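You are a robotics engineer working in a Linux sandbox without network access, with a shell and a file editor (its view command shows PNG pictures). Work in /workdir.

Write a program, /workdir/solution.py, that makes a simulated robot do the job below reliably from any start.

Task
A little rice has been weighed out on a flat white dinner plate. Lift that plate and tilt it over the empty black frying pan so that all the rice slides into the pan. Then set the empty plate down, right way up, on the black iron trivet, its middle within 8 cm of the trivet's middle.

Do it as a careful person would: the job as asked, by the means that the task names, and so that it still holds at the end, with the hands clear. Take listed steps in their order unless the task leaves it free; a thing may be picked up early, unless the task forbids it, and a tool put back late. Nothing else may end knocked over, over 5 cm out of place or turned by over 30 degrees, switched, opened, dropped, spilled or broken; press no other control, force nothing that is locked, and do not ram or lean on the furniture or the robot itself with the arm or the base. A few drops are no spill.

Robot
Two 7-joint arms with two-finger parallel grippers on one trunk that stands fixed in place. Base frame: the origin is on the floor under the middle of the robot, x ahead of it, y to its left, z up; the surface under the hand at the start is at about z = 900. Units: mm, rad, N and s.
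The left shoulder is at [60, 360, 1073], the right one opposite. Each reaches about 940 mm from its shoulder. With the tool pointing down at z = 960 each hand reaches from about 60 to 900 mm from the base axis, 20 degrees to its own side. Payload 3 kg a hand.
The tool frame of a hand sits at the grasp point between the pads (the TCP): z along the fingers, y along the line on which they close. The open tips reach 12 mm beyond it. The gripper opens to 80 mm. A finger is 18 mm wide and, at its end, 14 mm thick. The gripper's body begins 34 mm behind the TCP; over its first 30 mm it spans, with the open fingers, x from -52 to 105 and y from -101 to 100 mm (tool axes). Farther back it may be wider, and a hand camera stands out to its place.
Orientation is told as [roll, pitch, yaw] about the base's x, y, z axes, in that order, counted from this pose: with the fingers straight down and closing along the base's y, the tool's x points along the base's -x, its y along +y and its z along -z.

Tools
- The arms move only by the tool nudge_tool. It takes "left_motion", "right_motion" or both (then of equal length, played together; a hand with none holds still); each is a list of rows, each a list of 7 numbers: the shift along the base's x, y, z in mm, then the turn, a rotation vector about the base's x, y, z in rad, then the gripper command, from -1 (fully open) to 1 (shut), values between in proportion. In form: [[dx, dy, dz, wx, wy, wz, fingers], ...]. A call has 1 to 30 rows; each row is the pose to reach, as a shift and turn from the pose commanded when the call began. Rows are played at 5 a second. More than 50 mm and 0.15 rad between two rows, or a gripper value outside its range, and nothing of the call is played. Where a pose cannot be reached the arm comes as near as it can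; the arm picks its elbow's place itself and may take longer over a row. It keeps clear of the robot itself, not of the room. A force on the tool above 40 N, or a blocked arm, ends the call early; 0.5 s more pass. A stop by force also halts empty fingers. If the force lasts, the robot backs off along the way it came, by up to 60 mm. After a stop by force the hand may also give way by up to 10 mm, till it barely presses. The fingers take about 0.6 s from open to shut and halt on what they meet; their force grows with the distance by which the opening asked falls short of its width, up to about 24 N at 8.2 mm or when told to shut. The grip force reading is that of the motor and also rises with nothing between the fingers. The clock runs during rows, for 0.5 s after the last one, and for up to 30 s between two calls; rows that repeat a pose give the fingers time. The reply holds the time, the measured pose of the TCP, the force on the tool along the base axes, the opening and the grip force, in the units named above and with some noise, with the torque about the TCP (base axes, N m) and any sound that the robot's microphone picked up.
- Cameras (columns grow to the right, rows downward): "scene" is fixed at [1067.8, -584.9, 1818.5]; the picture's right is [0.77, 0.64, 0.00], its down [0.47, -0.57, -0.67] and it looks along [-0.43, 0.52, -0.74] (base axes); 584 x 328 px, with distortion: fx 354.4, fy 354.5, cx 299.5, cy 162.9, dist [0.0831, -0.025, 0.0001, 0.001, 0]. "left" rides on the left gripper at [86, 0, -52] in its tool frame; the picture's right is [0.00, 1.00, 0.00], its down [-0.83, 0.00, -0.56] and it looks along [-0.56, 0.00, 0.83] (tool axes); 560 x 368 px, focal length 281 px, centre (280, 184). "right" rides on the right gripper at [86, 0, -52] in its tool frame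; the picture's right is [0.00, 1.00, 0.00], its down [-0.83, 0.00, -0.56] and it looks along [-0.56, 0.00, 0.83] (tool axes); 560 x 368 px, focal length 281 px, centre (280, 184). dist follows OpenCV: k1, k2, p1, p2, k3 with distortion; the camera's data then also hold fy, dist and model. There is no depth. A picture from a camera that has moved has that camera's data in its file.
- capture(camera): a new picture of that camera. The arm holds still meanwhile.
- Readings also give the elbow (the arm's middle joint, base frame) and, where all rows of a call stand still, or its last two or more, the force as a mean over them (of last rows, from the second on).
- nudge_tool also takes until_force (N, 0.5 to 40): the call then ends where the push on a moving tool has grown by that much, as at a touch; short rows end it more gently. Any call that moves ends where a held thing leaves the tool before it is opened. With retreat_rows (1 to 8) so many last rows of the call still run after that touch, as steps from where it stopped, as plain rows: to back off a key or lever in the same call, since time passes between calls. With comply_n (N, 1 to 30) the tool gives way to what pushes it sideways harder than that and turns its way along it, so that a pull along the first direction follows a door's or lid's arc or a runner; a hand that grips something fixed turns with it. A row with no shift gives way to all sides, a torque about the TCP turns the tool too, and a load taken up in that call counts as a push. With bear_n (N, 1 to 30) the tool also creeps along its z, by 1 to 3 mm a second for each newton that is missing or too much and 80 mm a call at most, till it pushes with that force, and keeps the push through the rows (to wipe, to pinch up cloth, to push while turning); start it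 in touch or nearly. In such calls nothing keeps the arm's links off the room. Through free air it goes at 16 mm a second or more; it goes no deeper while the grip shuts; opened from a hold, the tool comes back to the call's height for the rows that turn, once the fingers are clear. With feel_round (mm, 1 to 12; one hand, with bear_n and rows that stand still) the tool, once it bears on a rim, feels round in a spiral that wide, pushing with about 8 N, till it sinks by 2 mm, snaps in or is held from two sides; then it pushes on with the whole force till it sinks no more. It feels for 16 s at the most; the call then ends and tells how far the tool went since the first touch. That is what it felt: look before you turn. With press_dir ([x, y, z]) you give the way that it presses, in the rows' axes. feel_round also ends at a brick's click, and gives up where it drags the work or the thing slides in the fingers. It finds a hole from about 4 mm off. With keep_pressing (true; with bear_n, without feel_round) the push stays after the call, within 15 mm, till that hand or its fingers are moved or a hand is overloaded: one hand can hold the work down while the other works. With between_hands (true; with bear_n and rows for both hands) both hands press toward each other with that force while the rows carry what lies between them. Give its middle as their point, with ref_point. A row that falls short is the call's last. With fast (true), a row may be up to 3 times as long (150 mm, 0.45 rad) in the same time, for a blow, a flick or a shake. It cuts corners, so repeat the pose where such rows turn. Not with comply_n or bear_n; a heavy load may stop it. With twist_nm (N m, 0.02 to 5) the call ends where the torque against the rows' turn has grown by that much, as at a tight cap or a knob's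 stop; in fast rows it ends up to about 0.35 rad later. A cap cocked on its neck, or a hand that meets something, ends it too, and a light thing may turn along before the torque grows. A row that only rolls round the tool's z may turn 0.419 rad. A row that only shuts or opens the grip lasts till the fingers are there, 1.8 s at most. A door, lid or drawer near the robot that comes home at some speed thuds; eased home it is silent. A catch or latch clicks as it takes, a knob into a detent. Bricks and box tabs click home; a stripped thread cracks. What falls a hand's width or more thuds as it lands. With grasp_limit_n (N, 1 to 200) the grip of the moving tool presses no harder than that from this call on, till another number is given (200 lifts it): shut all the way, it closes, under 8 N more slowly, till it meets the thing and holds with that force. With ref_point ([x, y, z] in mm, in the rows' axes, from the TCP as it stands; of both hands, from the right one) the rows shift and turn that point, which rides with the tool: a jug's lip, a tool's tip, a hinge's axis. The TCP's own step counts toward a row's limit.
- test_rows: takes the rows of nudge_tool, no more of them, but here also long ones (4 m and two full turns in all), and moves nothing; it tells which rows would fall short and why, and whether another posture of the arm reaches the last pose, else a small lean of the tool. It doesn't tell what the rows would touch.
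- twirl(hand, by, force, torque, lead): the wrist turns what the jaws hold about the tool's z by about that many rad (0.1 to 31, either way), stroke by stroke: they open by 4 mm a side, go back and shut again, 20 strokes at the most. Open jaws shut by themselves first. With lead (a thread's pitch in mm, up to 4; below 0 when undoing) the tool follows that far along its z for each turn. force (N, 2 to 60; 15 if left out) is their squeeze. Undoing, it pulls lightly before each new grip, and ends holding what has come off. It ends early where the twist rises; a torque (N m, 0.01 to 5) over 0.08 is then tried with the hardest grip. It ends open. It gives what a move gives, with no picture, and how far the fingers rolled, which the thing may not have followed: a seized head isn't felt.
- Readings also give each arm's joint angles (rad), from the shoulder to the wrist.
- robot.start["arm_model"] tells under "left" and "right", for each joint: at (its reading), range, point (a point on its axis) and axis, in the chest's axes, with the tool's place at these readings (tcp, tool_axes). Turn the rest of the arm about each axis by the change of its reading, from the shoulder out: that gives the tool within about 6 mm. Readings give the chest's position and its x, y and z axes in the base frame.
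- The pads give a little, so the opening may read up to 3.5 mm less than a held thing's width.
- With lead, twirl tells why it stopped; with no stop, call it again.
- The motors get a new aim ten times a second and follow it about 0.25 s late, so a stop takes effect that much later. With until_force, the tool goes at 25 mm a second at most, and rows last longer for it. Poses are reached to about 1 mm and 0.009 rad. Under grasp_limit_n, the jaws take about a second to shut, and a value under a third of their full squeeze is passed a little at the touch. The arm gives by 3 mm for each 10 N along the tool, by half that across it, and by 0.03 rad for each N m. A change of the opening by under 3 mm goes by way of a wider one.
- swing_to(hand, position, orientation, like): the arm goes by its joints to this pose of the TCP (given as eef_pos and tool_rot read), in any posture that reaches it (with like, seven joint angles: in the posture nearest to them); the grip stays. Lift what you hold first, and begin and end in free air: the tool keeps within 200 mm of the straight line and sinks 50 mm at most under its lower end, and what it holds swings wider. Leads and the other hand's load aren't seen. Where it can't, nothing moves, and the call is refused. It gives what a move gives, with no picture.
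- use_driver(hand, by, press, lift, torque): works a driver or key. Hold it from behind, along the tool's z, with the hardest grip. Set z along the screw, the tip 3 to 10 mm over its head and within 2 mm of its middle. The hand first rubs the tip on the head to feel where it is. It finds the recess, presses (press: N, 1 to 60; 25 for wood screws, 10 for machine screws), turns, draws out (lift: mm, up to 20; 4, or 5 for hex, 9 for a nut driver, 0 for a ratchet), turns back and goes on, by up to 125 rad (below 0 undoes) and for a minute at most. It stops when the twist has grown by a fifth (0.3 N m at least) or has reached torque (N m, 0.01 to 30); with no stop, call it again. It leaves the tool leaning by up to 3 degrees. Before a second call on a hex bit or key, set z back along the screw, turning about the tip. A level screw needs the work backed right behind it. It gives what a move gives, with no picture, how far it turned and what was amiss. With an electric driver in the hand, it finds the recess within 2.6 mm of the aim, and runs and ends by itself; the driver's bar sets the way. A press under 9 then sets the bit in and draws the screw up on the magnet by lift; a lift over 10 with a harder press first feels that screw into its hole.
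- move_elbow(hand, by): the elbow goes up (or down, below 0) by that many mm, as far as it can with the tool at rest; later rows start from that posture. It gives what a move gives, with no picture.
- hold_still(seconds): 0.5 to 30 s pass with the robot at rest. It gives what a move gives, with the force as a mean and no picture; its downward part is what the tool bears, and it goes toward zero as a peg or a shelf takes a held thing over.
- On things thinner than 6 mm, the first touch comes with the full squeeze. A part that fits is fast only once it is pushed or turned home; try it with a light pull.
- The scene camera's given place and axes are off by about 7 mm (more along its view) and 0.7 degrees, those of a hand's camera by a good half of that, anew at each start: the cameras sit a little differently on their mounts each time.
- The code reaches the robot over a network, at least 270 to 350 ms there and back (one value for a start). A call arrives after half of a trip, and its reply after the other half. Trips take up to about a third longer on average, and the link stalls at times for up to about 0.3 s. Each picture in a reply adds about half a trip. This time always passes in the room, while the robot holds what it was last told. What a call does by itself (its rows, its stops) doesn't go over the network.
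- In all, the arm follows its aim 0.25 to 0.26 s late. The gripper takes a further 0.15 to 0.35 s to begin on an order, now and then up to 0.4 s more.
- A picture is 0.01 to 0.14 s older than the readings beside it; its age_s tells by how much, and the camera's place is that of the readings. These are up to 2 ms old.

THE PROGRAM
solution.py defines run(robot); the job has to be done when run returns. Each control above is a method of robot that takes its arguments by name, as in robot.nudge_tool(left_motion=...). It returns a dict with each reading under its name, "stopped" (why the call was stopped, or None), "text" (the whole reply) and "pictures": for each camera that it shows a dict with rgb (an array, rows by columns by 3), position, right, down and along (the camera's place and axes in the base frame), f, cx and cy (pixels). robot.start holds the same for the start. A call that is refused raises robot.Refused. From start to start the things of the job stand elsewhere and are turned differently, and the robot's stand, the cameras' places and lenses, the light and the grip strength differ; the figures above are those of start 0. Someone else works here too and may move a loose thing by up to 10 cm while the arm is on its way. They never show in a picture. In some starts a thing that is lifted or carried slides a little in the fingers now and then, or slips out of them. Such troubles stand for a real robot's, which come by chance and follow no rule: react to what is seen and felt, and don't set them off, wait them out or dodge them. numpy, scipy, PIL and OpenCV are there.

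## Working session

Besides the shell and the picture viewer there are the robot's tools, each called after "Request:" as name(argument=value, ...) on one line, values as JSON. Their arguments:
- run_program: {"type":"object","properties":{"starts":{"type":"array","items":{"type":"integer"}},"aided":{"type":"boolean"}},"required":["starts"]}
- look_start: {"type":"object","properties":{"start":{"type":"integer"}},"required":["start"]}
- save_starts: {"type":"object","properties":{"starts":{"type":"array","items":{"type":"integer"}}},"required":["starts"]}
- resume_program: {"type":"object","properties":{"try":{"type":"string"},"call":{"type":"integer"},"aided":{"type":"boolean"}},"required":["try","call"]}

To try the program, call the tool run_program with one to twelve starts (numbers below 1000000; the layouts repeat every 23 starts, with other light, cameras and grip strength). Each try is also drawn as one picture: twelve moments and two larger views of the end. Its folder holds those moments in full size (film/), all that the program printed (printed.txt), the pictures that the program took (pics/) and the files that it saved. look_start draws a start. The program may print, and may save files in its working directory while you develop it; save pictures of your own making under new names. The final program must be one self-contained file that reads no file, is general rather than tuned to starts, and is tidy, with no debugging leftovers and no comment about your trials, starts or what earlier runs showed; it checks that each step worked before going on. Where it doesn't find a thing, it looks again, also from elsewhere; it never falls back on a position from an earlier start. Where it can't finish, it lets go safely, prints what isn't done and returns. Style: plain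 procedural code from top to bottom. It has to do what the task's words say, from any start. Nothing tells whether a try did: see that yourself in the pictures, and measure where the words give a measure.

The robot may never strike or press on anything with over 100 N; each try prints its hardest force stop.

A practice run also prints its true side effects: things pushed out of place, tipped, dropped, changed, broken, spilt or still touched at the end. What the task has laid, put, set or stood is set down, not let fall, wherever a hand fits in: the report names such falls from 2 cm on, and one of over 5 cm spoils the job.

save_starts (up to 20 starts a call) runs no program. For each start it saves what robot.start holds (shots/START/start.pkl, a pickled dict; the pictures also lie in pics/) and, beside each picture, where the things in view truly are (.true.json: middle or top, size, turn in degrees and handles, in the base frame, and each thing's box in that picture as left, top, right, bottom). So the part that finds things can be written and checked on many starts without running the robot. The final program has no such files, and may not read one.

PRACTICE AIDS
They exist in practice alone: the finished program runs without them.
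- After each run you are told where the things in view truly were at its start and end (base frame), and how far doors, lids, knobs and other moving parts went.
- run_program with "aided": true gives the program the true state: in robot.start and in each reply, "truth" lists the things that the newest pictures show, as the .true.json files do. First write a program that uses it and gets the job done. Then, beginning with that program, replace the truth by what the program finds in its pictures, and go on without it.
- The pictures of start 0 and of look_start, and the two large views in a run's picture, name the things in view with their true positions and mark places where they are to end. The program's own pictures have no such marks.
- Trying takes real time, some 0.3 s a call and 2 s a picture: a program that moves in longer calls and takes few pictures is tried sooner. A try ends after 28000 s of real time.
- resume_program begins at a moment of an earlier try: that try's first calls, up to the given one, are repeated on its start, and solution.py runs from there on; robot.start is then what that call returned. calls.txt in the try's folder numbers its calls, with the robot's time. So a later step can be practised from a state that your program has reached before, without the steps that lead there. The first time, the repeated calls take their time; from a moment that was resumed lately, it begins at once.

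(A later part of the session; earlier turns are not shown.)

```bash
cd /workdir && cat -n main.py | sed -n 1,400p
```

```text
     1	"""Pour the rice from the plate into the frying pan, then set the plate on the trivet.
     2	
     3	One hand takes the plate by its rim, reaching in level from beyond the counter's front edge.
     4	The camera of the other hand watches. Lengths are in mm, azimuths in rad, pitch and tilt in degrees.
     5	Places on the counter are kept with z = 0.
     6	"""
     7	from types import SimpleNamespace
     8	
     9	import cv2
    10	import numpy as np
    11	from scipy.ndimage import grey_closing
    12	from scipy.optimize import least_squares
    13	from scipy.spatial.transform import Rotation
    14	
    15	UP = np.array([0.0, 0.0, 1.0])
    16	COUNTER = 900.0
    17	STAND_TOP = COUNTER + 18.0  # top of the scale and of the trivet
    18	PLATE_RADIUS, RIM_TOP = 135.5, STAND_TOP + 24.5
    19	PAN_RADIUS, PAN_TOP, FLOOR_RADIUS, PAN_FLOOR = 141.0, COUNTER + 50.0, 113.0, COUNTER + 4.0
    20	BAR_PITCH = 20.3
    21	CELL = 3.0  # of the maps of the counter
    22	EDGE_BLUR = 5.0  # the stone's colour bleeds this far past its edge
    23	
    24	SHOULDERS = {"left": np.array([60.0, 360.0, 0.0]), "right": np.array([60.0, -360.0, 0.0])}
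    25	LEVEL_POSTURES = {"left": [0.08, 0.18, 0.07, 2.51, 2.38, 1.0, -1.27], "right": [1.2, 0.3, 0.0, 2.1, -1.87, 1.38, 0.8]}
    26	WATCH_POSTURES = {"left": None, "right": [-0.6, 0.2, 0.0, 1.3, 0.0, 1.4, 0.5]}
    27	TOOL_DOWN = np.diag([-1.0, 1.0, -1.0])
    28	CAMERA_PLACE = np.array([86.0, 0.0, -52.0])
    29	CAMERA_AXES = np.array([[0.0, 1.0, 0.0], [-0.8272, 0.0, -0.562], [-0.562, 0.0, 0.8272]])
    30	PALM = 34.0  # from the grasp point back to the gripper's body
    31	FAR_LIP = 2 * PLATE_RADIUS - PALM  # from the grasp point to the far side of a plate held at full depth
    32	CARRY_HEIGHT = COUNTER + 141  # just enough for the gripper's body to pass over the scale
    33	LEVEL_PITCH = -6  # makes up for the droop of the plate in the fingers
    34	EMPTY_PITCH = 25  # the empty plate is carried sloping, so that it levers less on the fingers
    35	
    36	# Ways to pour, best first: steepest pitch, turn from the arm's line (degrees), lip short of the pan's middle.
    37	POURS = [(104, 62, 15), (104, 62, 35), (100, 55, 45), (96, 48, 55), (90, 42, 60), (84, 40, 65), (76, 30, 65)]
    38	
    39	
    40	class Unfinished(Exception):
    41	    """The job cannot go on."""
    42	
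    43	
    44	class Slipped(Unfinished):
    45	    """The plate has left the fingers."""
    46	
    47	
    48	def heading(azimuth):
    49	    return np.array([np.cos(azimuth), np.sin(azimuth), 0.0])
    50	
    51	
    52	def bearing(vector):
    53	    return np.arctan2(vector[1], vector[0])
    54	
    55	
    56	def unit(vector):
    57	    return vector / np.linalg.norm(vector)
    58	
    59	
    60	def distance(one, other):
    61	    return np.linalg.norm((one - other)[:2])
    62	
    63	
    64	# ---------------------------------------------------------------- seeing
    65	
    66	def project(picture, points):
    67	    """Pixel places of points of the base frame; NaN for those out of view."""
    68	    ray = points - np.asarray(picture["position"])
    69	    depth = ray @ np.asarray(picture["along"])
    70	    depth = np.where(depth > 20, depth, np.nan)
    71	    x, y = ray @ np.asarray(picture["right"]) / depth, ray @ np.asarray(picture["down"]) / depth
    72	    if picture.get("dist") is not None:
    73	        k1, k2, p1, p2, k3 = picture["dist"]
    74	        r2 = np.where(x * x + y * y < 1.6, x * x + y * y, np.nan)
    75	        gain = 1 + k1 * r2 + k2 * r2 ** 2 + k3 * r2 ** 3
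    76	        x, y = x * gain + 2 * p1 * x * y + p2 * (r2 + 2 * x * x), y * gain + 2 * p2 * x * y + p1 * (r2 + 2 * y * y)
    77	    return np.stack([picture["cx"] + picture["f"] * x, picture["cy"] + picture.get("fy", picture["f"]) * y], -1)
    78	
    79	
    80	def sample(image, pixels):
    81	    """Values of the image at a two-dimensional array of pixel places, and which of them lie inside it."""
    82	    pixels = np.nan_to_num(pixels, nan=-9.0).clip(-9, 9999).astype(np.float32)
    83	    inside = (pixels > 1).all(-1) & (pixels[..., 0] < image.shape[1] - 2) & (pixels[..., 1] < image.shape[0] - 2)
    84	    return cv2.remap(image, pixels[..., 0], pixels[..., 1], cv2.INTER_LINEAR, borderMode=cv2.BORDER_REPLICATE), inside
    85	
    86	
    87	def grey(picture):
    88	    return cv2.GaussianBlur(np.asarray(picture["rgb"], np.float32).mean(2), (0, 0), 0.6) + 8
    89	
    90	
    91	def map_grid(centre, half):
    92	    steps = CELL * np.arange(-int(half / CELL), int(half / CELL) + 1)
    93	    return centre + np.stack(np.meshgrid(steps, steps, [0.0], indexing="ij"), -1)[:, :, 0]
    94	
    95	
    96	def kernel_grid(half):
    97	    """x, y and radius of the cells of a filter kernel."""
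    98	    x, y, _ = map_grid(0.0, half).transpose(2, 0, 1)
    99	    return x, y, np.hypot(x, y)
   100	
   101	
   102	def top_view(picture, grid, height):
   103	    """Log brightness of the level plane at this height, and where it is in view."""
   104	    view, seen = sample(grey(picture), project(picture, grid + height * UP))
   105	    return np.log(view), seen.astype(np.float32)
   106	
   107	
   108	def blur(view, mm):
   109	    return cv2.GaussianBlur(view, (0, 0), mm / CELL)
   110	
   111	
   112	def match(view, kernel):
   113	    return cv2.filter2D(view.astype(np.float32), -1, kernel, borderType=cv2.BORDER_CONSTANT)
   114	
   115	
   116	def disc_mean(view, radius):
   117	    disc = kernel_grid(radius)[2] <= radius
   118	    return match(view, disc / disc.sum())
   119	
   120	
   121	def speckle(view):
   122	    """Near 1 on the granite, near 0 on smooth things."""
   123	    return np.minimum(np.abs(blur(view, 2.0) - blur(view, 6.0)) / 0.04, 1.0)
   124	
   125	
   126	def circle_votes(view, seen, radius, softness, order):
   127	    """How well the edges round each place run along a circle: order 1 bright inside, order 2 either way."""
   128	    smooth = blur(view, 2.5)
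   129	    slope = cv2.Sobel(smooth, -1, 0, 1) + 1j * cv2.Sobel(smooth, -1, 1, 0)
   130	    slope = (slope / np.hypot(np.abs(slope), softness)) ** order * seen
   131	    x, y, r = kernel_grid(radius + 24)
   132	    line, band = (np.exp(-0.5 * ((r - radius) / width) ** 2) for width in (3.0, 10.0))
   133	    kernel = (line / line.sum() - band / band.sum()) * (-np.exp(1j * np.arctan2(y, x))) ** order
   134	    return (match(slope.real, kernel.real) + match(slope.imag, kernel.imag)).clip(0)
   135	
   136	
   137	# The three maps are scaled so that chance likenesses stay under about 1.
   138	
   139	def plate_map(picture, grid):
   140	    """A white disc."""
   141	    view, seen = top_view(picture, grid, RIM_TOP)
   142	    white = (view > np.log(np.median(grey(picture))) + 0.35) * seen
   143	    return circle_votes(view, seen, PLATE_RADIUS, 0.5, 1) * disc_mean(white, 125) / 0.13
   144	
   145	
   146	def pan_map(picture, grid):
   147	    """A smooth floor, lighter than the wall round it but not white, under a rim."""
   148	    rim = cv2.dilate(circle_votes(*top_view(picture, grid, PAN_TOP), PAN_RADIUS, 0.12, 2), np.ones((5, 5)))
   149	    view, seen = top_view(picture, grid, PAN_FLOOR)
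   150	    floor = circle_votes(view, seen, FLOOR_RADIUS, 0.12, 1)
   151	    dark = view < np.log(np.percentile(grey(picture), 99)) - 0.5
   152	    return floor * np.sqrt(rim) * disc_mean((1 - speckle(view)) * dark * seen, 95) / 0.038
   153	
   154	
   155	def trivet_map(picture, grid):
   156	    """Parallel bars within a ring."""
   157	    view, seen = top_view(picture, grid, STAND_TOP)
   158	    detail = (view - blur(view, 9.0)) * seen
   159	    detail /= np.sqrt(blur(detail ** 2, 12.0)) + 0.02
   160	    x, y, r = kernel_grid(96)
   161	    score = 0.0
   162	    for turn in np.arange(0, np.pi, np.pi / 30):
   163	        bars = np.cos((x * np.cos(turn) + y * np.sin(turn)) * 2 * np.pi / BAR_PITCH)
   164	        pattern = np.where(r < 76, bars, np.where(r < 95, np.cos((r - 85) * np.pi / 10), 0.0))
   165	        score = np.maximum(score, match(detail, pattern / np.abs(pattern).sum()))
   166	    return score / 0.32
   167	
   168	
   169	def find(score_map, pictures, near=None):
   170	    """The best find in these pictures, near a given place or anywhere in reach, and its picture; else None twice."""
   171	    centre, reach = (np.array([600.0, 0.0, 0.0]), 650) if near is None else (near, 140)
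   172	    grid = map_grid(centre, reach + 150)
   173	    best, found = 1.25 if near is None else 1.0, (None, None)
   174	    for picture in pictures:
   175	        score = score_map(picture, grid) * (np.linalg.norm(grid - centre, axis=-1) < reach)
   176	        if score.max() > best:
   177	            best, found = score.max(), (grid[np.unravel_index(score.argmax(), score.shape)], picture)
   178	    return found
   179	
   180	
   181	def rim_points(centre, normal=UP):
   182	    first = unit(np.cross(normal, [0.0, 1.0, 0.0]))
   183	    angles = np.arange(120)[:, None] * np.pi / 60
   184	    return centre + PLATE_RADIUS * (np.cos(angles) * first + np.sin(angles) * np.cross(normal, first))
   185	
   186	
   187	def rim_edges(picture, image, rim, reach):
   188	    """For each rim point: the best bright-to-dark edge within reach, its outward direction and its contrast."""
   189	    pixels = project(picture, rim)
   190	    outward = (np.roll(pixels, -1, 0) - np.roll(pixels, 1, 0)) @ [[0, 1], [-1, 0]]
   191	    sense = np.sign(np.sum(outward * (pixels - project(picture, rim.mean(0))), 1))
   192	    outward *= (sense / np.linalg.norm(outward, axis=1))[:, None]
   193	    steps = np.arange(-reach - 1, reach + 1.1, 0.25)
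   194	    profile, inside = sample(image, pixels[:, None] + steps[:, None] * outward[:, None])
   195	    drop = profile[:, :-8] - profile[:, 8:]
   196	    contrast = drop.max(1) / profile.max(1) * inside.all(1)
   197	    return pixels + steps[4:-4][drop.argmax(1)][:, None] * outward, outward, contrast
   198	
   199	
   200	def fit_rim(picture, rim_of, guesses):
   201	    """Adjust the likeliest guesses at rim_of's values till its rim lies on the plate's outline; None if none does."""
   202	    def misses(change):
   203	        return np.nan_to_num(np.sum((project(picture, rim_of(values + change)) - edges) * outward, 1)[good], nan=9.0)
   204	
   205	    image, best, most = grey(picture), None, 40
   206	    for values in sorted(guesses, key=lambda v: -np.nansum(rim_edges(picture, image, rim_of(v), 3)[2]))[:4]:
   207	        for reach, loss in ((8, "soft_l1"), (6, "soft_l1"), (3, "cauchy")):
   208	            edges, outward, contrast = rim_edges(picture, image, rim_of(values), reach)
   209	            good = contrast > 0.12
   210	            if good.sum() < 40:
   211	                break
   212	            fit = least_squares(misses, np.zeros(5), bounds=(-25, 25), loss=loss, f_scale=0.5, max_nfev=12)
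   213	            values = values + fit.x
   214	        else:
   215	            if np.sum(np.abs(fit.fun) < 0.8) > most:
   216	                best, most = rim_of(values), np.sum(np.abs(fit.fun) < 0.8)
   217	    return best
   218	
   219	
   220	def lying_plate(picture, near):
   221	    """The rim of a plate that lies about level near this place; None if the picture shows none."""
   222	    def rim_of(values):
   223	        return rim_points(values[:3], UP + np.radians([*values[3:], 0.0]))
   224	
   225	    place, _ = find(plate_map, [picture], near)
   226	    leans = [(0, 0), (8, 0), (-8, 0), (0, 8), (0, -8)]
   227	    return None if place is None else fit_rim(picture, rim_of, [np.r_[place + RIM_TOP * UP, lean] for lean in leans])
   228	
   229	
   230	def granite_view(picture, grid):
   231	    """How much each place has the colour and grain of the stone round the grid's middle, and where it is in view."""
   232	    rgb, seen = sample(np.asarray(picture["rgb"], np.float32), project(picture, grid + COUNTER * UP))
   233	    colour = np.log(blur(rgb, 3.0) + 8)
   234	    tint = colour[..., [0, 2]] - colour[..., [1]]
   235	    grain = blur(speckle(colour[..., 1]), 9.0) * seen
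   236	    radius = np.linalg.norm(grid - grid.mean((0, 1)), axis=-1)
   237	    stone = (radius > 160) & (radius < 400) & (grain > 0.5)
   238	    offset = tint - (np.median(tint[stone], 0) if stone.any() else 1.0)
   239	    likeness = np.exp(-0.5 * np.sum(offset ** 2, -1) / 0.05 ** 2) * np.minimum(grain / 0.3, 1.0)
   240	    return likeness.astype(np.float32), seen.astype(np.float32)
   241	
   242	
   243	def counter_edge(pictures, plate):
   244	    """Azimuth from the counter's front edge inward and the plate's distance from that edge; None if not seen."""
   245	    azimuths, depths, half = bearing(plate) + np.radians(np.arange(-85, 85.1, 0.5)), np.arange(40, 300, CELL), 540
   246	    along, across = np.meshgrid(np.r_[-480:-150:6, 150:480:6], depths)
   247	    votes = np.zeros((len(azimuths), len(depths) - 4))
   248	    for picture in pictures:
   249	        centre, _ = find(plate_map, [picture], plate)
   250	        if centre is None:
   251	            continue
   252	        granite, seen = granite_view(picture, map_grid(centre, half))
   253	        for row, azimuth in enumerate(azimuths):
   254	            offsets = along[..., None] * heading(azimuth + np.pi / 2) - across[..., None] * heading(azimuth)
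   255	            cells = (offsets[..., 1::-1] + half) / CELL
   256	            value, weight = sample(granite, cells)[0], sample(seen, cells)[0]
   257	            votes[row] += ((value[:-4] - value[4:]) * weight[:-4] * weight[4:]).mean(1).clip(0) ** 2
   258	    row, column = np.unravel_index(votes.argmax(), votes.shape)
   259	    return (azimuths[row], depths[column + 2] - EDGE_BLUR) if votes.max() > 0.25 ** 2 else None
   260	
   261	
   262	def held_plate(picture, grip):
   263	    """The rim of the plate that is held at this pose; None if it is not made out."""
   264	    def rim_of(values):
   265	        axes = grip[1] @ Rotation.from_euler("xz", [-values[0], values[1]], degrees=True).as_matrix()
   266	        return rim_points(grip[0] + axes @ values[2:], -axes[:, 1])
   267	
   268	    return fit_rim(picture, rim_of, [np.array([droop, 0.0, 0.0, sink, depth]) for droop in range(-10, 46, 3)
   269	                                     for sink in (-15.0, -5.0, 5.0) for depth in (104.0, 124.0)])
   270	
   271	
   272	def facing(rim):
   273	    """The way that the plate's face looks."""
   274	    centre = rim.mean(0)
   275	    return unit(np.cross(rim[0] - centre, rim[30] - centre))
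   276	
   277	
   278	def rice_on_plate(picture, grip):
   279	    """Whether dark specks lie on the far quarter of the held plate; None if its face is not made out."""
   280	    rim = held_plate(picture, grip)
   281	    if rim is None:
   282	        return None
   283	    centre = rim.mean(0)
   284	    sight = np.asarray(picture["position"]) - centre
   285	    squareness = facing(rim) @ unit(sight)
   286	    if squareness < 0.25:
   287	        return None
   288	    pixel = np.linalg.norm(sight) / picture["f"] / squareness
   289	    spokes = np.stack([np.interp(np.arange(480) / 4, np.arange(120), part, period=120) for part in (rim - centre).T], 1)
   290	    face = centre + np.arange(1 - 1.5 * pixel / PLATE_RADIUS, 0.3, -0.0125)[::-1, None, None] * spokes
   291	    view, seen = sample(np.log(grey(picture)), project(picture, face))
   292	    darker = grey_closing(view, size=(1, 15), mode="wrap") - view
   293	    return bool(np.sum((darker > 0.08) & seen & (spokes @ unit(centre - grip[0]) > 0.7 * PLATE_RADIUS)) >= 4)
   294	
   295	
   296	# ---------------------------------------------------------------- moving
   297	
   298	def measured_pose(reply, side):
   299	    turn = Rotation.from_euler("xyz", reply[side + "_tool_rot"]).as_matrix()
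   300	    return np.array(reply[side + "_eef_pos"], float), turn @ TOOL_DOWN
   301	
   302	
   303	def grip_width(hand):
   304	    return hand.reply[hand.side + "_grip_width"]
   305	
   306	
   307	def load(hand):
   308	    return -hand.reply[hand.side + "_ft_force"][2]
   309	
   310	
   311	def holds_plate(hand):
   312	    """The fingers are shut, and there is something between them or they bear the plate's weight."""
   313	    return hand.opening == 0 and (grip_width(hand) > 0.8 or load(hand) > 4.0)
   314	
   315	
   316	def edgewise(azimuth, pitch):
   317	    """Tool axes with the fingers along the azimuth, pitched down, one finger above the other."""
   318	    along = heading(azimuth) * np.cos(np.radians(pitch)) - UP * np.sin(np.radians(pitch))
   319	    right = heading(azimuth - np.pi / 2)
   320	    return np.stack([right, np.cross(along, right), along], 1)
   321	
   322	
   323	def azimuth_of(hand):
   324	    """The azimuth of a hand that is held edgewise."""
   325	    return bearing(hand.pose[1][:, 0]) + np.pi / 2
   326	
   327	
   328	def camera_pose(place, target, down):
   329	    """The pose that puts a hand's camera at this place, looking at the target."""
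   330	    along = unit(target - place)
   331	    right = unit(np.cross(down, along))
   332	    axes = Rotation.from_matrix(np.stack([right, np.cross(along, right), along], 1) @ CAMERA_AXES).as_matrix()
   333	    return place - axes @ CAMERA_PLACE, axes
   334	
   335	
   336	def swing(robot, hand, pose, posture=None):
   337	    """Go to a far pose by the joints; False if that cannot be done."""
   338	    options = {} if posture is None else {"like": posture}
   339	    orientation = Rotation.from_matrix(pose[1] @ TOOL_DOWN).as_euler("xyz").tolist()
   340	    try:
   341	        hand.reply = robot.swing_to(hand=hand.side, position=pose[0].tolist(), orientation=orientation, **options)
   342	    except robot.Refused:
   343	        return False
   344	    arrived = np.linalg.norm(measured_pose(hand.reply, hand.side)[0] - pose[0]) < 10
   345	    hand.pose = pose if arrived else measured_pose(hand.reply, hand.side)
   346	    return arrived
   347	
   348	
   349	def rows(hand, poses):
   350	    place, axes = hand.pose
   351	    motion = [[*(p - place).tolist(), *Rotation.from_matrix(a @ axes.T).as_rotvec().tolist(), 1.0 - hand.opening / 40.0]
   352	              for p, a in poses]
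   353	    return {hand.side + "_motion": motion}
   354	
   355	
   356	def reachable(robot, hand, poses):
   357	    return "every row is in reach" in robot.test_rows(**rows(hand, poses))["text"]
   358	
   359	
   360	def play(robot, hand, poses, **options):
   361	    """Play one row for each pose; False if the rows were refused, or the hand was stopped or fell short."""
   362	    for first in range(0, len(poses), 30):
   363	        batch = poses[first:first + 30]
   364	        try:
   365	            hand.reply = robot.nudge_tool(**rows(hand, batch), **options)
   366	        except robot.Refused:
   367	            return False
   368	        if hand.reply["stopped"] or "out of reach" in hand.reply["text"]:
   369	            hand.pose = measured_pose(hand.reply, hand.side)
   370	            return False
   371	        hand.pose = batch[-1]
   372	    return True
   373	
   374	
   375	def between(start, end, share):
   376	    turn = Rotation.from_matrix(end[1] @ start[1].T).as_rotvec()
   377	    return start[0] + share * (end[0] - start[0]), Rotation.from_rotvec(share * turn).as_matrix() @ start[1]
   378	
   379	
   380	def move(robot, hand, poses, speed=150, spin=0.45, rest=0, **options):
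   381	    """Go through the poses at an even pace (mm/s, rad/s), easing in and out, and rest for some rows."""
   382	    legs = list(zip([hand.pose] + poses, poses))
   383	    durations = [max(np.linalg.norm(b[0] - a[0]) / speed, Rotation.from_matrix(b[1] @ a[1].T).magnitude() / spin, 1e-6)
   384	                 for a, b in legs]
   385	    times = np.cumsum([0] + durations)
   386	    pace = np.convolve(np.ones(int(np.ceil(times[-1] * 5))), np.ones(3 if speed > 40 else 1))
   387	    path = []
   388	    for time in np.cumsum(pace) / pace.sum() * times[-1]:
   389	        leg = min(np.searchsorted(times, time, "right"), len(legs)) - 1
   390	        path.append(between(*legs[leg], (time - times[leg]) / (times[leg + 1] - times[leg])))
   391	    return play(robot, hand, path + path[-1:] * rest, **options)
   392	
   393	
   394	def carry(robot, hand, poses, **options):
   395	    """Move with the plate, and make sure that it is still held."""
   396	    arrived = move(robot, hand, poses, rest=2, **options)
   397	    if not holds_plate(hand):
   398	        raise Slipped("the plate slipped out of the fingers")
   399	    if not arrived:
   400	        raise Unfinished("the hand with the plate was stopped on its way")
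```

```bash
cd /workdir && cat -n main.py | sed -n 400,780p
```

```text
   400	        raise Unfinished("the hand with the plate was stopped on its way")
   401	
   402	
   403	def set_fingers(robot, hand, opening):
   404	    hand.opening = opening
   405	    play(robot, hand, [hand.pose] * 3)
   406	
   407	
   408	def shifted(pose, shift):
   409	    return pose[0] + shift, pose[1]
   410	
   411	
   412	def capture(robot, camera):
   413	    return robot.capture(camera=camera)["pictures"][camera]
   414	
   415	
   416	# ---------------------------------------------------------------- the steps
   417	
   418	def survey(robot, hands):
   419	    """Find the three things and the counter's edge, looking from further places till all are seen."""
   420	    pictures = list(robot.start["pictures"].values())
   421	    lookouts = [(side, np.array([x, y * sign, COUNTER + 520]), np.array([x + 120, y * sign, COUNTER]))
   422	                for x, y in ((400, 260), (560, 400), (560, 160)) for side, sign in (("right", -1), ("left", 1))]
   423	    while True:
   424	        plate, pan, trivet = (find(score_map, pictures)[0] for score_map in (plate_map, pan_map, trivet_map))
   425	        edge = None if plate is None else counter_edge(pictures, plate)
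   426	        finds = {"plate": plate, "pan": pan, "trivet": trivet, "counter's edge": edge}
   427	        missing = [name for name in finds if finds[name] is None]
   428	        if not missing:
   429	            return SimpleNamespace(plate=plate, pan=pan, trivet=trivet, azimuth=edge[0], inward=heading(edge[0]),
   430	                                   left=heading(edge[0] + np.pi / 2), edge=None, rim_top=RIM_TOP, grip=None, trims={})
   431	        if not lookouts:
   432	            raise Unfinished("the " + " and the ".join(missing) + " could not be found")
   433	        side, place, target = lookouts.pop(0)
   434	        if swing(robot, hands[side], camera_pose(place, target, heading(0.0))):
   435	            pictures.append(capture(robot, side))
   436	
   437	
   438	def choose_hands(hands, world):
   439	    """The hand that best reaches the plate, the pan and the trivet, and the other one."""
   440	    def strain(side):
   441	        shoulder = SHOULDERS[side]
   442	        return max(distance(world.pan, shoulder) / 830, distance(world.trivet, shoulder) / 1000,
   443	                   distance(world.plate - 330 * world.inward, shoulder) / 660)
   444	    return [hands[side] for side in sorted(hands, key=strain)]
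   445	
   446	
   447	def post_watcher(robot, watcher, world):
   448	    """Put the free hand where it is out of the way and sees the pan and the plate."""
   449	    for spread in (1.0, 0.8, 0.6):
   450	        if watcher.side == "right":
   451	            place = world.pan + spread * 380 * heading(np.radians(-100)) + (COUNTER + 470) * UP
   452	            pose = camera_pose(place, world.pan + (COUNTER + 150) * UP, UP)
   453	        else:
   454	            place = world.plate - 60 * world.inward + spread * 130 * world.left + (COUNTER + 580) * UP
   455	            pose = camera_pose(place, (world.plate + world.pan) / 2 + (COUNTER + 30) * UP, -UP)
   456	        if swing(robot, watcher, pose, WATCH_POSTURES[watcher.side]):
   457	            return
   458	    raise Unfinished("the free hand cannot get out of the way")
   459	
   460	
   461	def look(robot, cameras, world):
   462	    """New pictures; the cameras that stand still are put right by how they saw the plate."""
   463	    pictures = [dict(capture(robot, camera)) for camera in cameras]
   464	    for camera, picture in zip(cameras, pictures):
   465	        picture["position"] = np.asarray(picture["position"]) + world.trims.get(camera, 0.0)
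   466	    return pictures
   467	
   468	
   469	def viewing_pose(plate, azimuth):
   470	    """Before and above the plate, with all of it in the hand camera's picture."""
   471	    place = plate - 190 * heading(azimuth) - 90 * heading(azimuth + np.pi / 2) + (COUNTER + 290) * UP
   472	    return place, edgewise(azimuth, 45)
   473	
   474	
   475	def measure_plate(robot, hand, watcher, world):
   476	    """Find the plate's middle and the height of its near rim from close by; gives the still cameras' pictures."""
   477	    for _ in range(4):
   478	        hand.opening = 80
   479	        move(robot, hand, [viewing_pose(world.plate, world.azimuth)])
   480	        *pictures, close = look(robot, [watcher.side, "scene", hand.side], world)
   481	        rim = lying_plate(close, world.plate)
   482	        if rim is None:
   483	            plate, _ = find(plate_map, pictures + [close])
   484	            world.plate = world.plate - 40 * world.left if plate is None else plate
   485	            continue
   486	        world.plate, world.rim_top = rim.mean(0) * [1, 1, 0], rim[np.argmin(rim @ world.inward), 2]
   487	        if hand.side not in world.trims and world.rim_top > RIM_TOP - 11:
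   488	            world.trims[hand.side], world.rim_top = (RIM_TOP - world.rim_top) * UP, RIM_TOP
   489	        if world.edge is None:
   490	            edge = counter_edge(pictures + [close], world.plate)
   491	            if edge is None:
   492	                continue
   493	            world.edge = world.plate @ world.inward - edge[1]
   494	        if world.plate @ world.inward - world.edge > 165 or facing(rim)[2] < np.cos(np.radians(16)):
   495	            raise Unfinished("the plate lies where the fingers cannot get under its rim")
   496	        return pictures
   497	    raise Unfinished("the plate is not seen lying near the counter's edge")
   498	
   499	
   500	def approach_plate(robot, hand, watcher, world):
   501	    """Bring the open fingers before the plate's rim; False if the plate has been moved meanwhile."""
   502	    before = [find(plate_map, [picture], world.plate)[0] for picture in measure_plate(robot, hand, watcher, world)]
   503	    hand.opening = 16
   504	    axes = edgewise(world.azimuth, 12)
   505	    before_rim = world.plate - 115 * world.inward + (world.rim_top + 0.5) * UP - 45 * axes[:, 2], axes
   506	    if not move(robot, hand, [shifted(before_rim, 70 * UP - 15 * world.inward), before_rim]):
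   507	        return False
   508	    cameras = [watcher.side, "scene"]
   509	    after = [find(plate_map, [picture], world.plate)[0] for picture in look(robot, cameras, world)]
   510	    if any(a is not None and b is not None and distance(a, b) > 9 for a, b in zip(before, after)):
   511	        return False
   512	    for camera, seen in zip(cameras, after):
   513	        if seen is not None:
   514	            world.trims.setdefault(camera, world.plate - seen)
   515	    return True
   516	
   517	
   518	def draw_plate_out(robot, hand, world):
   519	    """Pinch the rim and draw the plate out over the scale's front, so that a finger fits deep under it."""
   520	    at_rim = shifted(hand.pose, 45 * hand.pose[1][:, 2])
   521	    move(robot, hand, [at_rim], speed=25, until_force=6)
   522	    if distance(hand.pose[0], at_rim[0]) > 7:
   523	        return False
   524	    set_fingers(robot, hand, 0)
   525	    if not 0.8 < grip_width(hand) < 8:
   526	        return False
   527	    # The plate's foot is steered to the left, past the scale's button.
   528	    aside = 0.5 if world.rim_top > RIM_TOP - 11 else 0.0
   529	    pull = max(0.0, world.plate @ world.inward - world.edge - 81) * (aside * world.left - world.inward)
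   530	    pinch = hand.pose
   531	    move(robot, hand, [shifted(pinch, pull)], speed=40)
   532	    world.plate = world.plate + (hand.pose[0] - pinch[0]) * [1, 1, 0]
   533	    return grip_width(hand) > 0.8
   534	
   535	
   536	def grip_deep(robot, hand, world):
   537	    """Slide the fingers in till the rim meets the palm, and shut them on the plate's thick part."""
   538	    set_fingers(robot, hand, 18)
   539	    place = world.plate - (PLATE_RADIUS - PALM - 6) * world.inward + (world.rim_top - 9.3) * UP
   540	    deep = place, edgewise(world.azimuth, 3)
   541	    if not move(robot, hand, [shifted(deep, 2 * UP - 17 * world.inward)], speed=25, spin=0.3, until_force=8):
   542	        return False
   543	    move(robot, hand, [deep], speed=15, until_force=6)
   544	    set_fingers(robot, hand, 0)
   545	    return grip_width(hand) > 4.0
   546	
   547	
   548	def settle(robot, hand, lowest):
   549	    """Lower the plate by feel toward this pose; False if the hand still bears it then."""
   550	    for _ in range(3):
   551	        move(robot, hand, [lowest], speed=10, until_force=5)
   552	        play(robot, hand, [hand.pose] * 3)
   553	        if load(hand) < 3.5:
   554	            break
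   555	    return load(hand) < 4.5
   556	
   557	
   558	def put_back(robot, hand, world):
   559	    """Lower the plate where it was lifted from, which is clear of the scale's button; False if it does not stand."""
   560	    def over_grip(height, pitch):
   561	        return world.grip + height * UP, edgewise(world.azimuth, pitch)
   562	
   563	    way_back = [shifted(hand.pose, 40 * UP), over_grip(150, LEVEL_PITCH), over_grip(90, LEVEL_PITCH)]
   564	    if move(robot, hand, way_back, speed=130):
   565	        move(robot, hand, [over_grip(40, -3), over_grip(12, 3)], speed=25, until_force=9)
   566	    return hand.pose[0][2] < world.grip[2] + 25 and settle(robot, hand, over_grip(-8, 7))
   567	
   568	
   569	def check_level(robot, hand, watcher, world, least_width=0.8):
   570	    """Make sure that the full plate has not sagged in the fingers, else put it back; gives the picture taken."""
   571	    picture = look(robot, [watcher.side], world)[0]
   572	    rim = held_plate(picture, hand.pose)
   573	    if load(hand) < 5.0:
   574	        play(robot, hand, [hand.pose] * 4)
   575	    sagged = rim is not None and facing(rim) @ heading(azimuth_of(hand)) > np.sin(np.radians(21))
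   576	    if sagged or load(hand) < 4.3 or grip_width(hand) < least_width:
   577	        if holds_plate(hand) and not put_back(robot, hand, world) and holds_plate(hand):
   578	            raise Unfinished("the plate slides in the fingers and cannot be set down")
   579	        raise Slipped("the plate slid in the fingers")
   580	    return picture
   581	
   582	
   583	def take_plate(robot, hand, watcher, world):
   584	    """Get a deep grip on the plate and lift it."""
   585	    for _ in range(4):
   586	        if approach_plate(robot, hand, watcher, world):
   587	            if draw_plate_out(robot, hand, world) and grip_deep(robot, hand, world):
   588	                world.grip = hand.pose[0]
   589	                carry(robot, hand, [(world.grip + 40 * UP, edgewise(world.azimuth, -3))], speed=45)
   590	                lifted = world.grip * [1, 1, 0] + CARRY_HEIGHT * UP, edgewise(world.azimuth, LEVEL_PITCH)
   591	                carry(robot, hand, [lifted], speed=80)
   592	                pan, _ = find(pan_map, [check_level(robot, hand, watcher, world, least_width=2.2)], world.pan)
   593	                world.pan = world.pan if pan is None else pan
   594	                return
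   595	            world.edge -= 5
   596	        withdraw(robot, hand)
   597	    raise Unfinished("the fingers got no hold of the plate")
   598	
   599	
   600	def withdraw(robot, hand):
   601	    """Open the fingers, draw them straight back off the rim and rise."""
   602	    set_fingers(robot, hand, 18)
   603	    move(robot, hand, [shifted(hand.pose, 2 * UP - 50 * hand.pose[1][:, 2])], speed=40)
   604	    rise = 100 * UP - 15 * heading(azimuth_of(hand))
   605	    if not reachable(robot, hand, [shifted(hand.pose, rise)]):
   606	        move(robot, hand, [shifted(hand.pose, [0.0, 0.4 * SHOULDERS[hand.side][1], 10.0])], speed=80, until_force=10)
   607	    move(robot, hand, [shifted(hand.pose, rise)])
   608	
   609	
   610	def lip_pose(lip, azimuth, pitch, tilt, height):
   611	    """The pose that has the far side of the plate over the place lip, at this height above the counter."""
   612	    to_lip = edgewise(azimuth, tilt) @ [0.0, -6.0, FAR_LIP]
   613	    return lip + (COUNTER + height) * UP - to_lip, edgewise(azimuth, pitch)
   614	
   615	
   616	def flick(hanging, azimuth, pitch, strength=1.0):
   617	    """The two ends of a swing of the hanging plate from the wrist."""
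   618	    return [(hanging[0] + end * 24 * heading(azimuth), edgewise(azimuth, pitch - end * 4.2))
   619	            for end in (strength, -strength)]
   620	
   621	
   622	def plan_pour(robot, hand, pan):
   623	    """The steepest pour in reach. The plate droops in the fingers, the more the nearer it is to level."""
   624	    line = bearing(pan - SHOULDERS[hand.side])
   625	    for steepest, turn, short in POURS:
   626	        azimuth, lip = line - np.radians(turn), pan - short * heading(line - np.radians(turn) / 2)
   627	        stages = [(LEVEL_PITCH, 10, 107), (5, 27, 105), (25, 41, 65), (45, 49, 44), (55, 51, 42), (65, 56, 40),
   628	                  (75, 66, 40), (steepest, steepest - 9, 40)]
   629	        path = [lip_pose(lip, azimuth, *stage) for stage in stages]
   630	        if reachable(robot, hand, path[::2] + flick(path[-1], azimuth, steepest + 1)):
   631	            rising = [lip_pose(lip, azimuth, *stage) for stage in [(65, 56, 60), (45, 45, 85), (EMPTY_PITCH, 38, 115)]]
   632	            return SimpleNamespace(azimuth=azimuth, steepest=steepest, over=path[0], tipping=path[1:4],
   633	                                   emptying=path[4:], rising=rising)
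   634	    raise Unfinished("the pan is out of reach")
   635	
   636	
   637	def go_over_pan(robot, hand, watcher, world):
   638	    """Carry the plate level over the pan, following the pan if it has been moved."""
   639	    lifted = hand.pose
   640	    for _ in range(4):
   641	        pour = plan_pour(robot, hand, world.pan)
   642	        legs = int(distance(hand.pose[0], pour.over[0]) > 110) + 1
   643	        for legs_to_go in range(legs, 0, -1):
   644	            carry(robot, hand, [between(hand.pose, pour.over, 1 / legs_to_go)], speed=120)
   645	            picture = check_level(robot, hand, watcher, world)
   646	        pan, _ = find(pan_map, [picture], world.pan)
   647	        if pan is None:
   648	            pan, _ = find(pan_map, look(robot, [hand.side, "scene"], world), world.pan)
   649	        if pan is None:
   650	            carry(robot, hand, [lifted], speed=120)
   651	            pan, _ = find(pan_map, look(robot, [watcher.side, "scene"], world))
   652	            if pan is None:
   653	                raise Unfinished("the pan is not seen any more")
   654	            if distance(pan, world.pan) < 18:
   655	                carry(robot, hand, [pour.over], speed=120)
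   656	        if distance(pan, world.pan) < 18:
   657	            return pour
   658	        world.pan = pan
   659	    raise Unfinished("the pan does not stay in its place")
   660	
   661	
   662	def pour_rice(robot, hand, watcher, world):
   663	    """Tip the plate till it hangs in the pan, shake off what clings, and look whether it is empty."""
   664	    pour = go_over_pan(robot, hand, watcher, world)
   665	    carry(robot, hand, pour.tipping, spin=0.4)
   666	    for _ in range(2):
   667	        carry(robot, hand, pour.emptying, spin=0.25)
   668	        # Held by its thick part, the plate hangs less steeply and needs a harder shake; that grip also bears it.
   669	        tilt = pour.steepest - (21 if grip_width(hand) > 4.4 else 12)
   670	        shake = flick(hand.pose, pour.azimuth, pour.steepest, np.interp(tilt, [82, 90], [1.0, 0.6]))
   671	        play(robot, hand, shake * 3 + [hand.pose] * 2)
   672	        carry(robot, hand, pour.rising, speed=170, spin=0.5)
   673	        left_over = rice_on_plate(look(robot, [watcher.side], world)[0], hand.pose)
   674	        if left_over is None:
   675	            left_over = rice_on_plate(look(robot, ["scene"], world)[0], hand.pose)
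   676	        if not left_over:
   677	            return True
   678	    return False
   679	
   680	
   681	def landing_path(grip, azimuth):
   682	    """From the carry down to level: the plate's far side stays low while the hand comes down."""
   683	    stages = [(60, 215, EMPTY_PITCH), (60, 160, EMPTY_PITCH), (20, 85, 5), (6, 38, 5), (0, 14, 7), (0, -6, 8)]
   684	    return [(grip + ahead * heading(azimuth) + up * UP, edgewise(azimuth, pitch)) for ahead, up, pitch in stages]
   685	
   686	
   687	def plan_landing(robot, hand, world, target, margin):
   688	    """A way to lay the plate near the target with the gripper's body staying before the counter's edge."""
   689	    for turn in np.radians([0, 15, -15, 30, -30, 40]):
   690	        azimuth = world.azimuth + turn
   691	        grip = target - 108 * heading(azimuth) + (RIM_TOP - 8.5) * UP
   692	        body = grip @ world.inward - PALM * np.cos(turn) + 31 * abs(np.sin(turn))
   693	        excess = max(0.0, body + margin - world.edge)
   694	        path = landing_path(grip - excess * world.inward, azimuth)
   695	        if excess < 62 and reachable(robot, hand, path + [shifted(path[-1], 14 * UP - 50 * heading(azimuth))]):
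   696	            return path
   697	    raise Unfinished("there is no way to set the plate down on the trivet")
   698	
   699	
   700	def land_plate(robot, hand, path):
   701	    """Lower the plate by feel and let go once it stands; False, and up again, if it does not come to stand."""
   702	    move(robot, hand, path[1:3], speed=90)
   703	    move(robot, hand, path[3:5], speed=25, until_force=9)
   704	    if hand.pose[0][2] < path[4][0][2] + 6 and settle(robot, hand, path[5]):
   705	        withdraw(robot, hand)
   706	        return True
   707	    carry(robot, hand, path[2::-1], speed=80)
   708	    return False
   709	
   710	
   711	def set_on_trivet(robot, hand, watcher, world):
   712	    """Carry the plate over the trivet, following the trivet if it has been moved, and set it down."""
   713	    trivet, _ = find(trivet_map, look(robot, [watcher.side, "scene"], world), world.trivet)
   714	    world.trivet = world.trivet if trivet is None else trivet
   715	    halfway = world.plate - 50 * world.inward + (COUNTER + 260) * UP, edgewise(world.azimuth, EMPTY_PITCH)
   716	    carry(robot, hand, [halfway], speed=170, spin=0.5)
   717	    margin = 8
   718	    for _ in range(6):
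   719	        path = plan_landing(robot, hand, world, world.trivet, margin)
   720	        carry(robot, hand, path[:1], speed=170)
   721	        trivet, _ = find(trivet_map, look(robot, [hand.side, watcher.side, "scene"], world), world.trivet)
   722	        if trivet is not None and distance(trivet, world.trivet) > 22:
   723	            world.trivet = trivet
   724	            continue
   725	        if land_plate(robot, hand, path):
   726	            return
   727	        margin += 10
   728	    raise Unfinished("the plate does not come to stand on the trivet")
   729	
   730	
   731	def plate_on_trivet(robot, hand, world):
   732	    """Whether the plate is seen standing level over the trivet's middle."""
   733	    hand.opening = 80
   734	    move(robot, hand, [viewing_pose(world.trivet, azimuth_of(hand))])
   735	    for camera in (hand.side, "scene"):
   736	        rim = lying_plate(look(robot, [camera], world)[0], world.trivet)
   737	        if rim is not None:
   738	            world.plate = rim.mean(0) * [1, 1, 0]
   739	            return distance(world.plate, world.trivet) < 75 and facing(rim)[2] > np.cos(np.radians(5))
   740	    return False
   741	
   742	
   743	def run(robot):
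   744	    hands = {side: SimpleNamespace(side=side, pose=measured_pose(robot.start, side), opening=80, reply=robot.start)
   745	             for side in SHOULDERS}
   746	    hand, poured = None, False
   747	    try:
   748	        world = survey(robot, hands)
   749	        hand, watcher = choose_hands(hands, world)
   750	        post_watcher(robot, watcher, world)
   751	        if not swing(robot, hand, viewing_pose(world.plate, world.azimuth), LEVEL_POSTURES[hand.side]):
   752	            raise Unfinished("the hand cannot get to the plate")
   753	        for _ in range(4):
   754	            try:
   755	                take_plate(robot, hand, watcher, world)
   756	                poured = poured or pour_rice(robot, hand, watcher, world)
   757	                set_on_trivet(robot, hand, watcher, world)
   758	            except Slipped as trouble:
   759	                print(f"Taking the plate anew: {trouble}.")
   760	                withdraw(robot, hand)
   761	                continue
   762	            if plate_on_trivet(robot, hand, world):
   763	                print("Done." if poured else "Not done: some rice seems to cling to the plate still.")
   764	                return
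   765	        raise Unfinished("the plate did not get to the trivet in four tries")
   766	    except Unfinished as trouble:
   767	        if hand is not None and holds_plate(hand):
   768	            if put_back(robot, hand, world):
   769	                withdraw(robot, hand)
   770	            else:
   771	                print("The plate could not be put back and is still held.")
   772	        undone = ("" if poured else "pouring the rice and ") + "setting the plate on the trivet"
   773	        print(f"Not done: {undone}, because {trouble}.")
```

```bash
cd /workdir && cat spy.py; ls; ls runs | tail -30
```

```text
# ======== practice harness ========
import builtins, pickle, time as _time, traceback
np.set_printoptions(precision=1, suppress=True, linewidth=200)
_LOG = open('log.txt', 'w')
_K = {}
_N = [0]
def _log(*a): builtins.print(*a, file=_LOG, flush=True)
def _tag(p): return p.get('tag', '0')
def _truth(r):
    for t in r.get('truth', []) or []:
        c = np.array(t.get('centre', t.get('top')), float); c[2] = 0
        if t['name'] == 'frying pan': c = c - 88 * heading(np.radians(t['yaw']))
        if t['name'] in ('frying pan', 'trivet', 'kitchen scale') and t['name'] in _K and np.linalg.norm(c - _K[t['name']]) > 3:
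            _log('MOVED', t['name'], c - _K[t['name']]); builtins.print('MOVED', t['name'], c - _K[t['name']])
        _K[t['name']] = c
def _rep(tag, r, h):
    p, R = measured_pose(r, h); pit = np.degrees(np.arctan2(-R[2, 2], -R[2, 1]))
    s = f"{_N[0]:3d} {tag:16s} t{r['clock']:5.1f} {p.round()} pit{pit:4.0f} Fz{r[h+'_ft_force'][2]:5.1f} T{(np.array(r[h+'_ft_torque'])@R)[0]:5.2f} w{r[h+'_grip_width']:4.1f} f{r[h+'_gripper_force']:3.0f}"
    for t in r.get('truth', []) or []:
        if t['name'] == 'dinner plate':
            d = (np.array(t['centre']) - p) @ R
            s += f" | tilt{t['tilt']:3.0f} dist{np.linalg.norm(d):6.1f} side{d[0]:3.0f}"
    extra = [l[:110] for l in r['text'].split('\n') if not l.startswith(('left_', 'right_', 'chest', 'clock')) and 'allow a turn' not in l and 'mean' not in l]
    _log(s, *extra); _truth(r)
class _Spy:
    def __init__(s, robot): s.r = robot; s.start = robot.start; s.Refused = robot.Refused
    def _who(s): return [f.name for f in traceback.extract_stack() if f.name not in ('play', 'move', 'carry', 'set_fingers', 'swing', '_who', 'nudge_tool', 'swing_to', 'wrapped')][-1][:16]
    def nudge_tool(s, **k):
        _N[0] += 1; r = s.r.nudge_tool(**k); _rep(s._who(), r, 'left' if 'left_motion' in k else 'right'); return r
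    def swing_to(s, **k):
        _N[0] += 1
        try: r = s.r.swing_to(**k)
        except s.Refused as e: _log('REFUSED', k, e); builtins.print('REFUSED', k['hand']); raise
        _rep('swing', r, k['hand']); _log('      joints', np.array(r[k['hand'] + '_joint angles'])); return r
    def test_rows(s, **k):
        _N[0] += 1; r = s.r.test_rows(**k)
        if 'every row is in reach' not in r['text']: _log('      test:', r['text'][:160].replace('\n', ' '))
        return r
    def capture(s, **k):
        _N[0] += 1; r = s.r.capture(**k); r['pictures'][k['camera']]['tag'] = f"{_N[0]:03d}_{k['camera']}"; _truth(r); return r
def _wrap(name, tell):
    f = globals()[name]
    def wrapped(*a, **k):
        out = f(*a, **k); tell(a, out); return out
    globals()[name] = wrapped
_NAMES = {'plate_map': 'dinner plate', 'pan_map': 'frying pan', 'trivet_map': 'trivet'}
def _err(name, p): return '' if p is None or name not in _K else f'err{(p - _K[name])[:2]}'
_wrap('find', lambda a, o: _log('      find', a[0].__name__, [p.get('tag', '0') for p in a[1]], None if o[0] is None else (o[0][:2], o[1].get('tag')), _err(_NAMES[a[0].__name__], o[0])))
_wrap('lying_plate', lambda a, o: _log('      lying', None if o is None else (o.mean(0), 'tilt', round(np.degrees(np.arccos(facing(o)[2]))), _err('dinner plate', o.mean(0)))))
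_wrap('counter_edge', lambda a, o: _log('      edge', o and (round(np.degrees(o[0]), 1), o[1])))
_wrap('plan_pour', lambda a, o: builtins.print('pour', o.steepest, end='; '))
_wrap('plan_landing', lambda a, o: _log('      LANDING', round(np.degrees(bearing(o[-1][1][:, 2]))), 'edge', round(a[2].edge - _K0.get('plate', np.zeros(3)) @ a[2].inward)))
_wrap('take_plate', lambda a, o: None)
def _rice(a, o):
    pickle.dump((dict(a[0]), a[1]), open(f'rice_{a[0]["tag"]}.pkl', 'wb')); _log('      RICE', o); builtins.print('rice', o, end='; ')
_wrap('rice_on_plate', _rice)
def _held(a, o):
    pickle.dump((dict(a[0]), a[1]), open(f'held_{a[0]["tag"]}.pkl', 'wb'))
    _log('      HELD', None if o is None else (round(np.degrees(np.arcsin(facing(o) @ heading(bearing(a[1][1][:, 0]) + np.pi / 2)))), round(np.linalg.norm(o.mean(0) - a[1][0]))))
_wrap('held_plate', _held)
_wrap('put_back', lambda a, o: builtins.print('PUT BACK', o, end='; '))
_wrap('approach_plate', lambda a, o: builtins.print('approach', end='; '))
_K0 = {}
_run = run
def run(robot):
    _truth(robot.start); _K0['plate'] = _K.get('dinner plate', np.zeros(3))
    try: _run(_Spy(robot))
    except Exception: _log(traceback.format_exc()); raise
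a1.py
dev.py
e1.py
e2.py
e3.py
e4.py
e5.py
e6.py
e7.py
e8.py
faults.py
k1.py
k2.py
k3.py
k4.py
lib0.py
lib1.py
m0.png
m1.png
m2.png
m3.png
main.py
main_018.py
main_020.py
main_021.py
main_025.py
mont.py
o1.py
p1.py
pics
runs
see.py
shots
show.py
show2.py
solution.py
spy.py
start0
t1.py
t10.py
t11.py
t12.py
t13.py
t14.py
t15.pkl
t15.py
t16.py
t17.py
t18.py
t19.py
t2.py
t20.py
t3.py
t4.py
t5.py
t6.py
t7.py
t8.py
t9.py
v1.py
v2.py
z1.py
021_start36
021_start37
022_start40
022_start41
022_start42
022_start43
022_start44
022_start45
022_start46
022_start47
022_start48
022_start49
022_start50
022_start51
025_start100
025_start101
025_start102
025_start103
025_start104
025_start105
025_start106
025_start107
025_start108
025_start109
025_start110
025_start111
026_start100
026_start103
026_start109
026_start110
```

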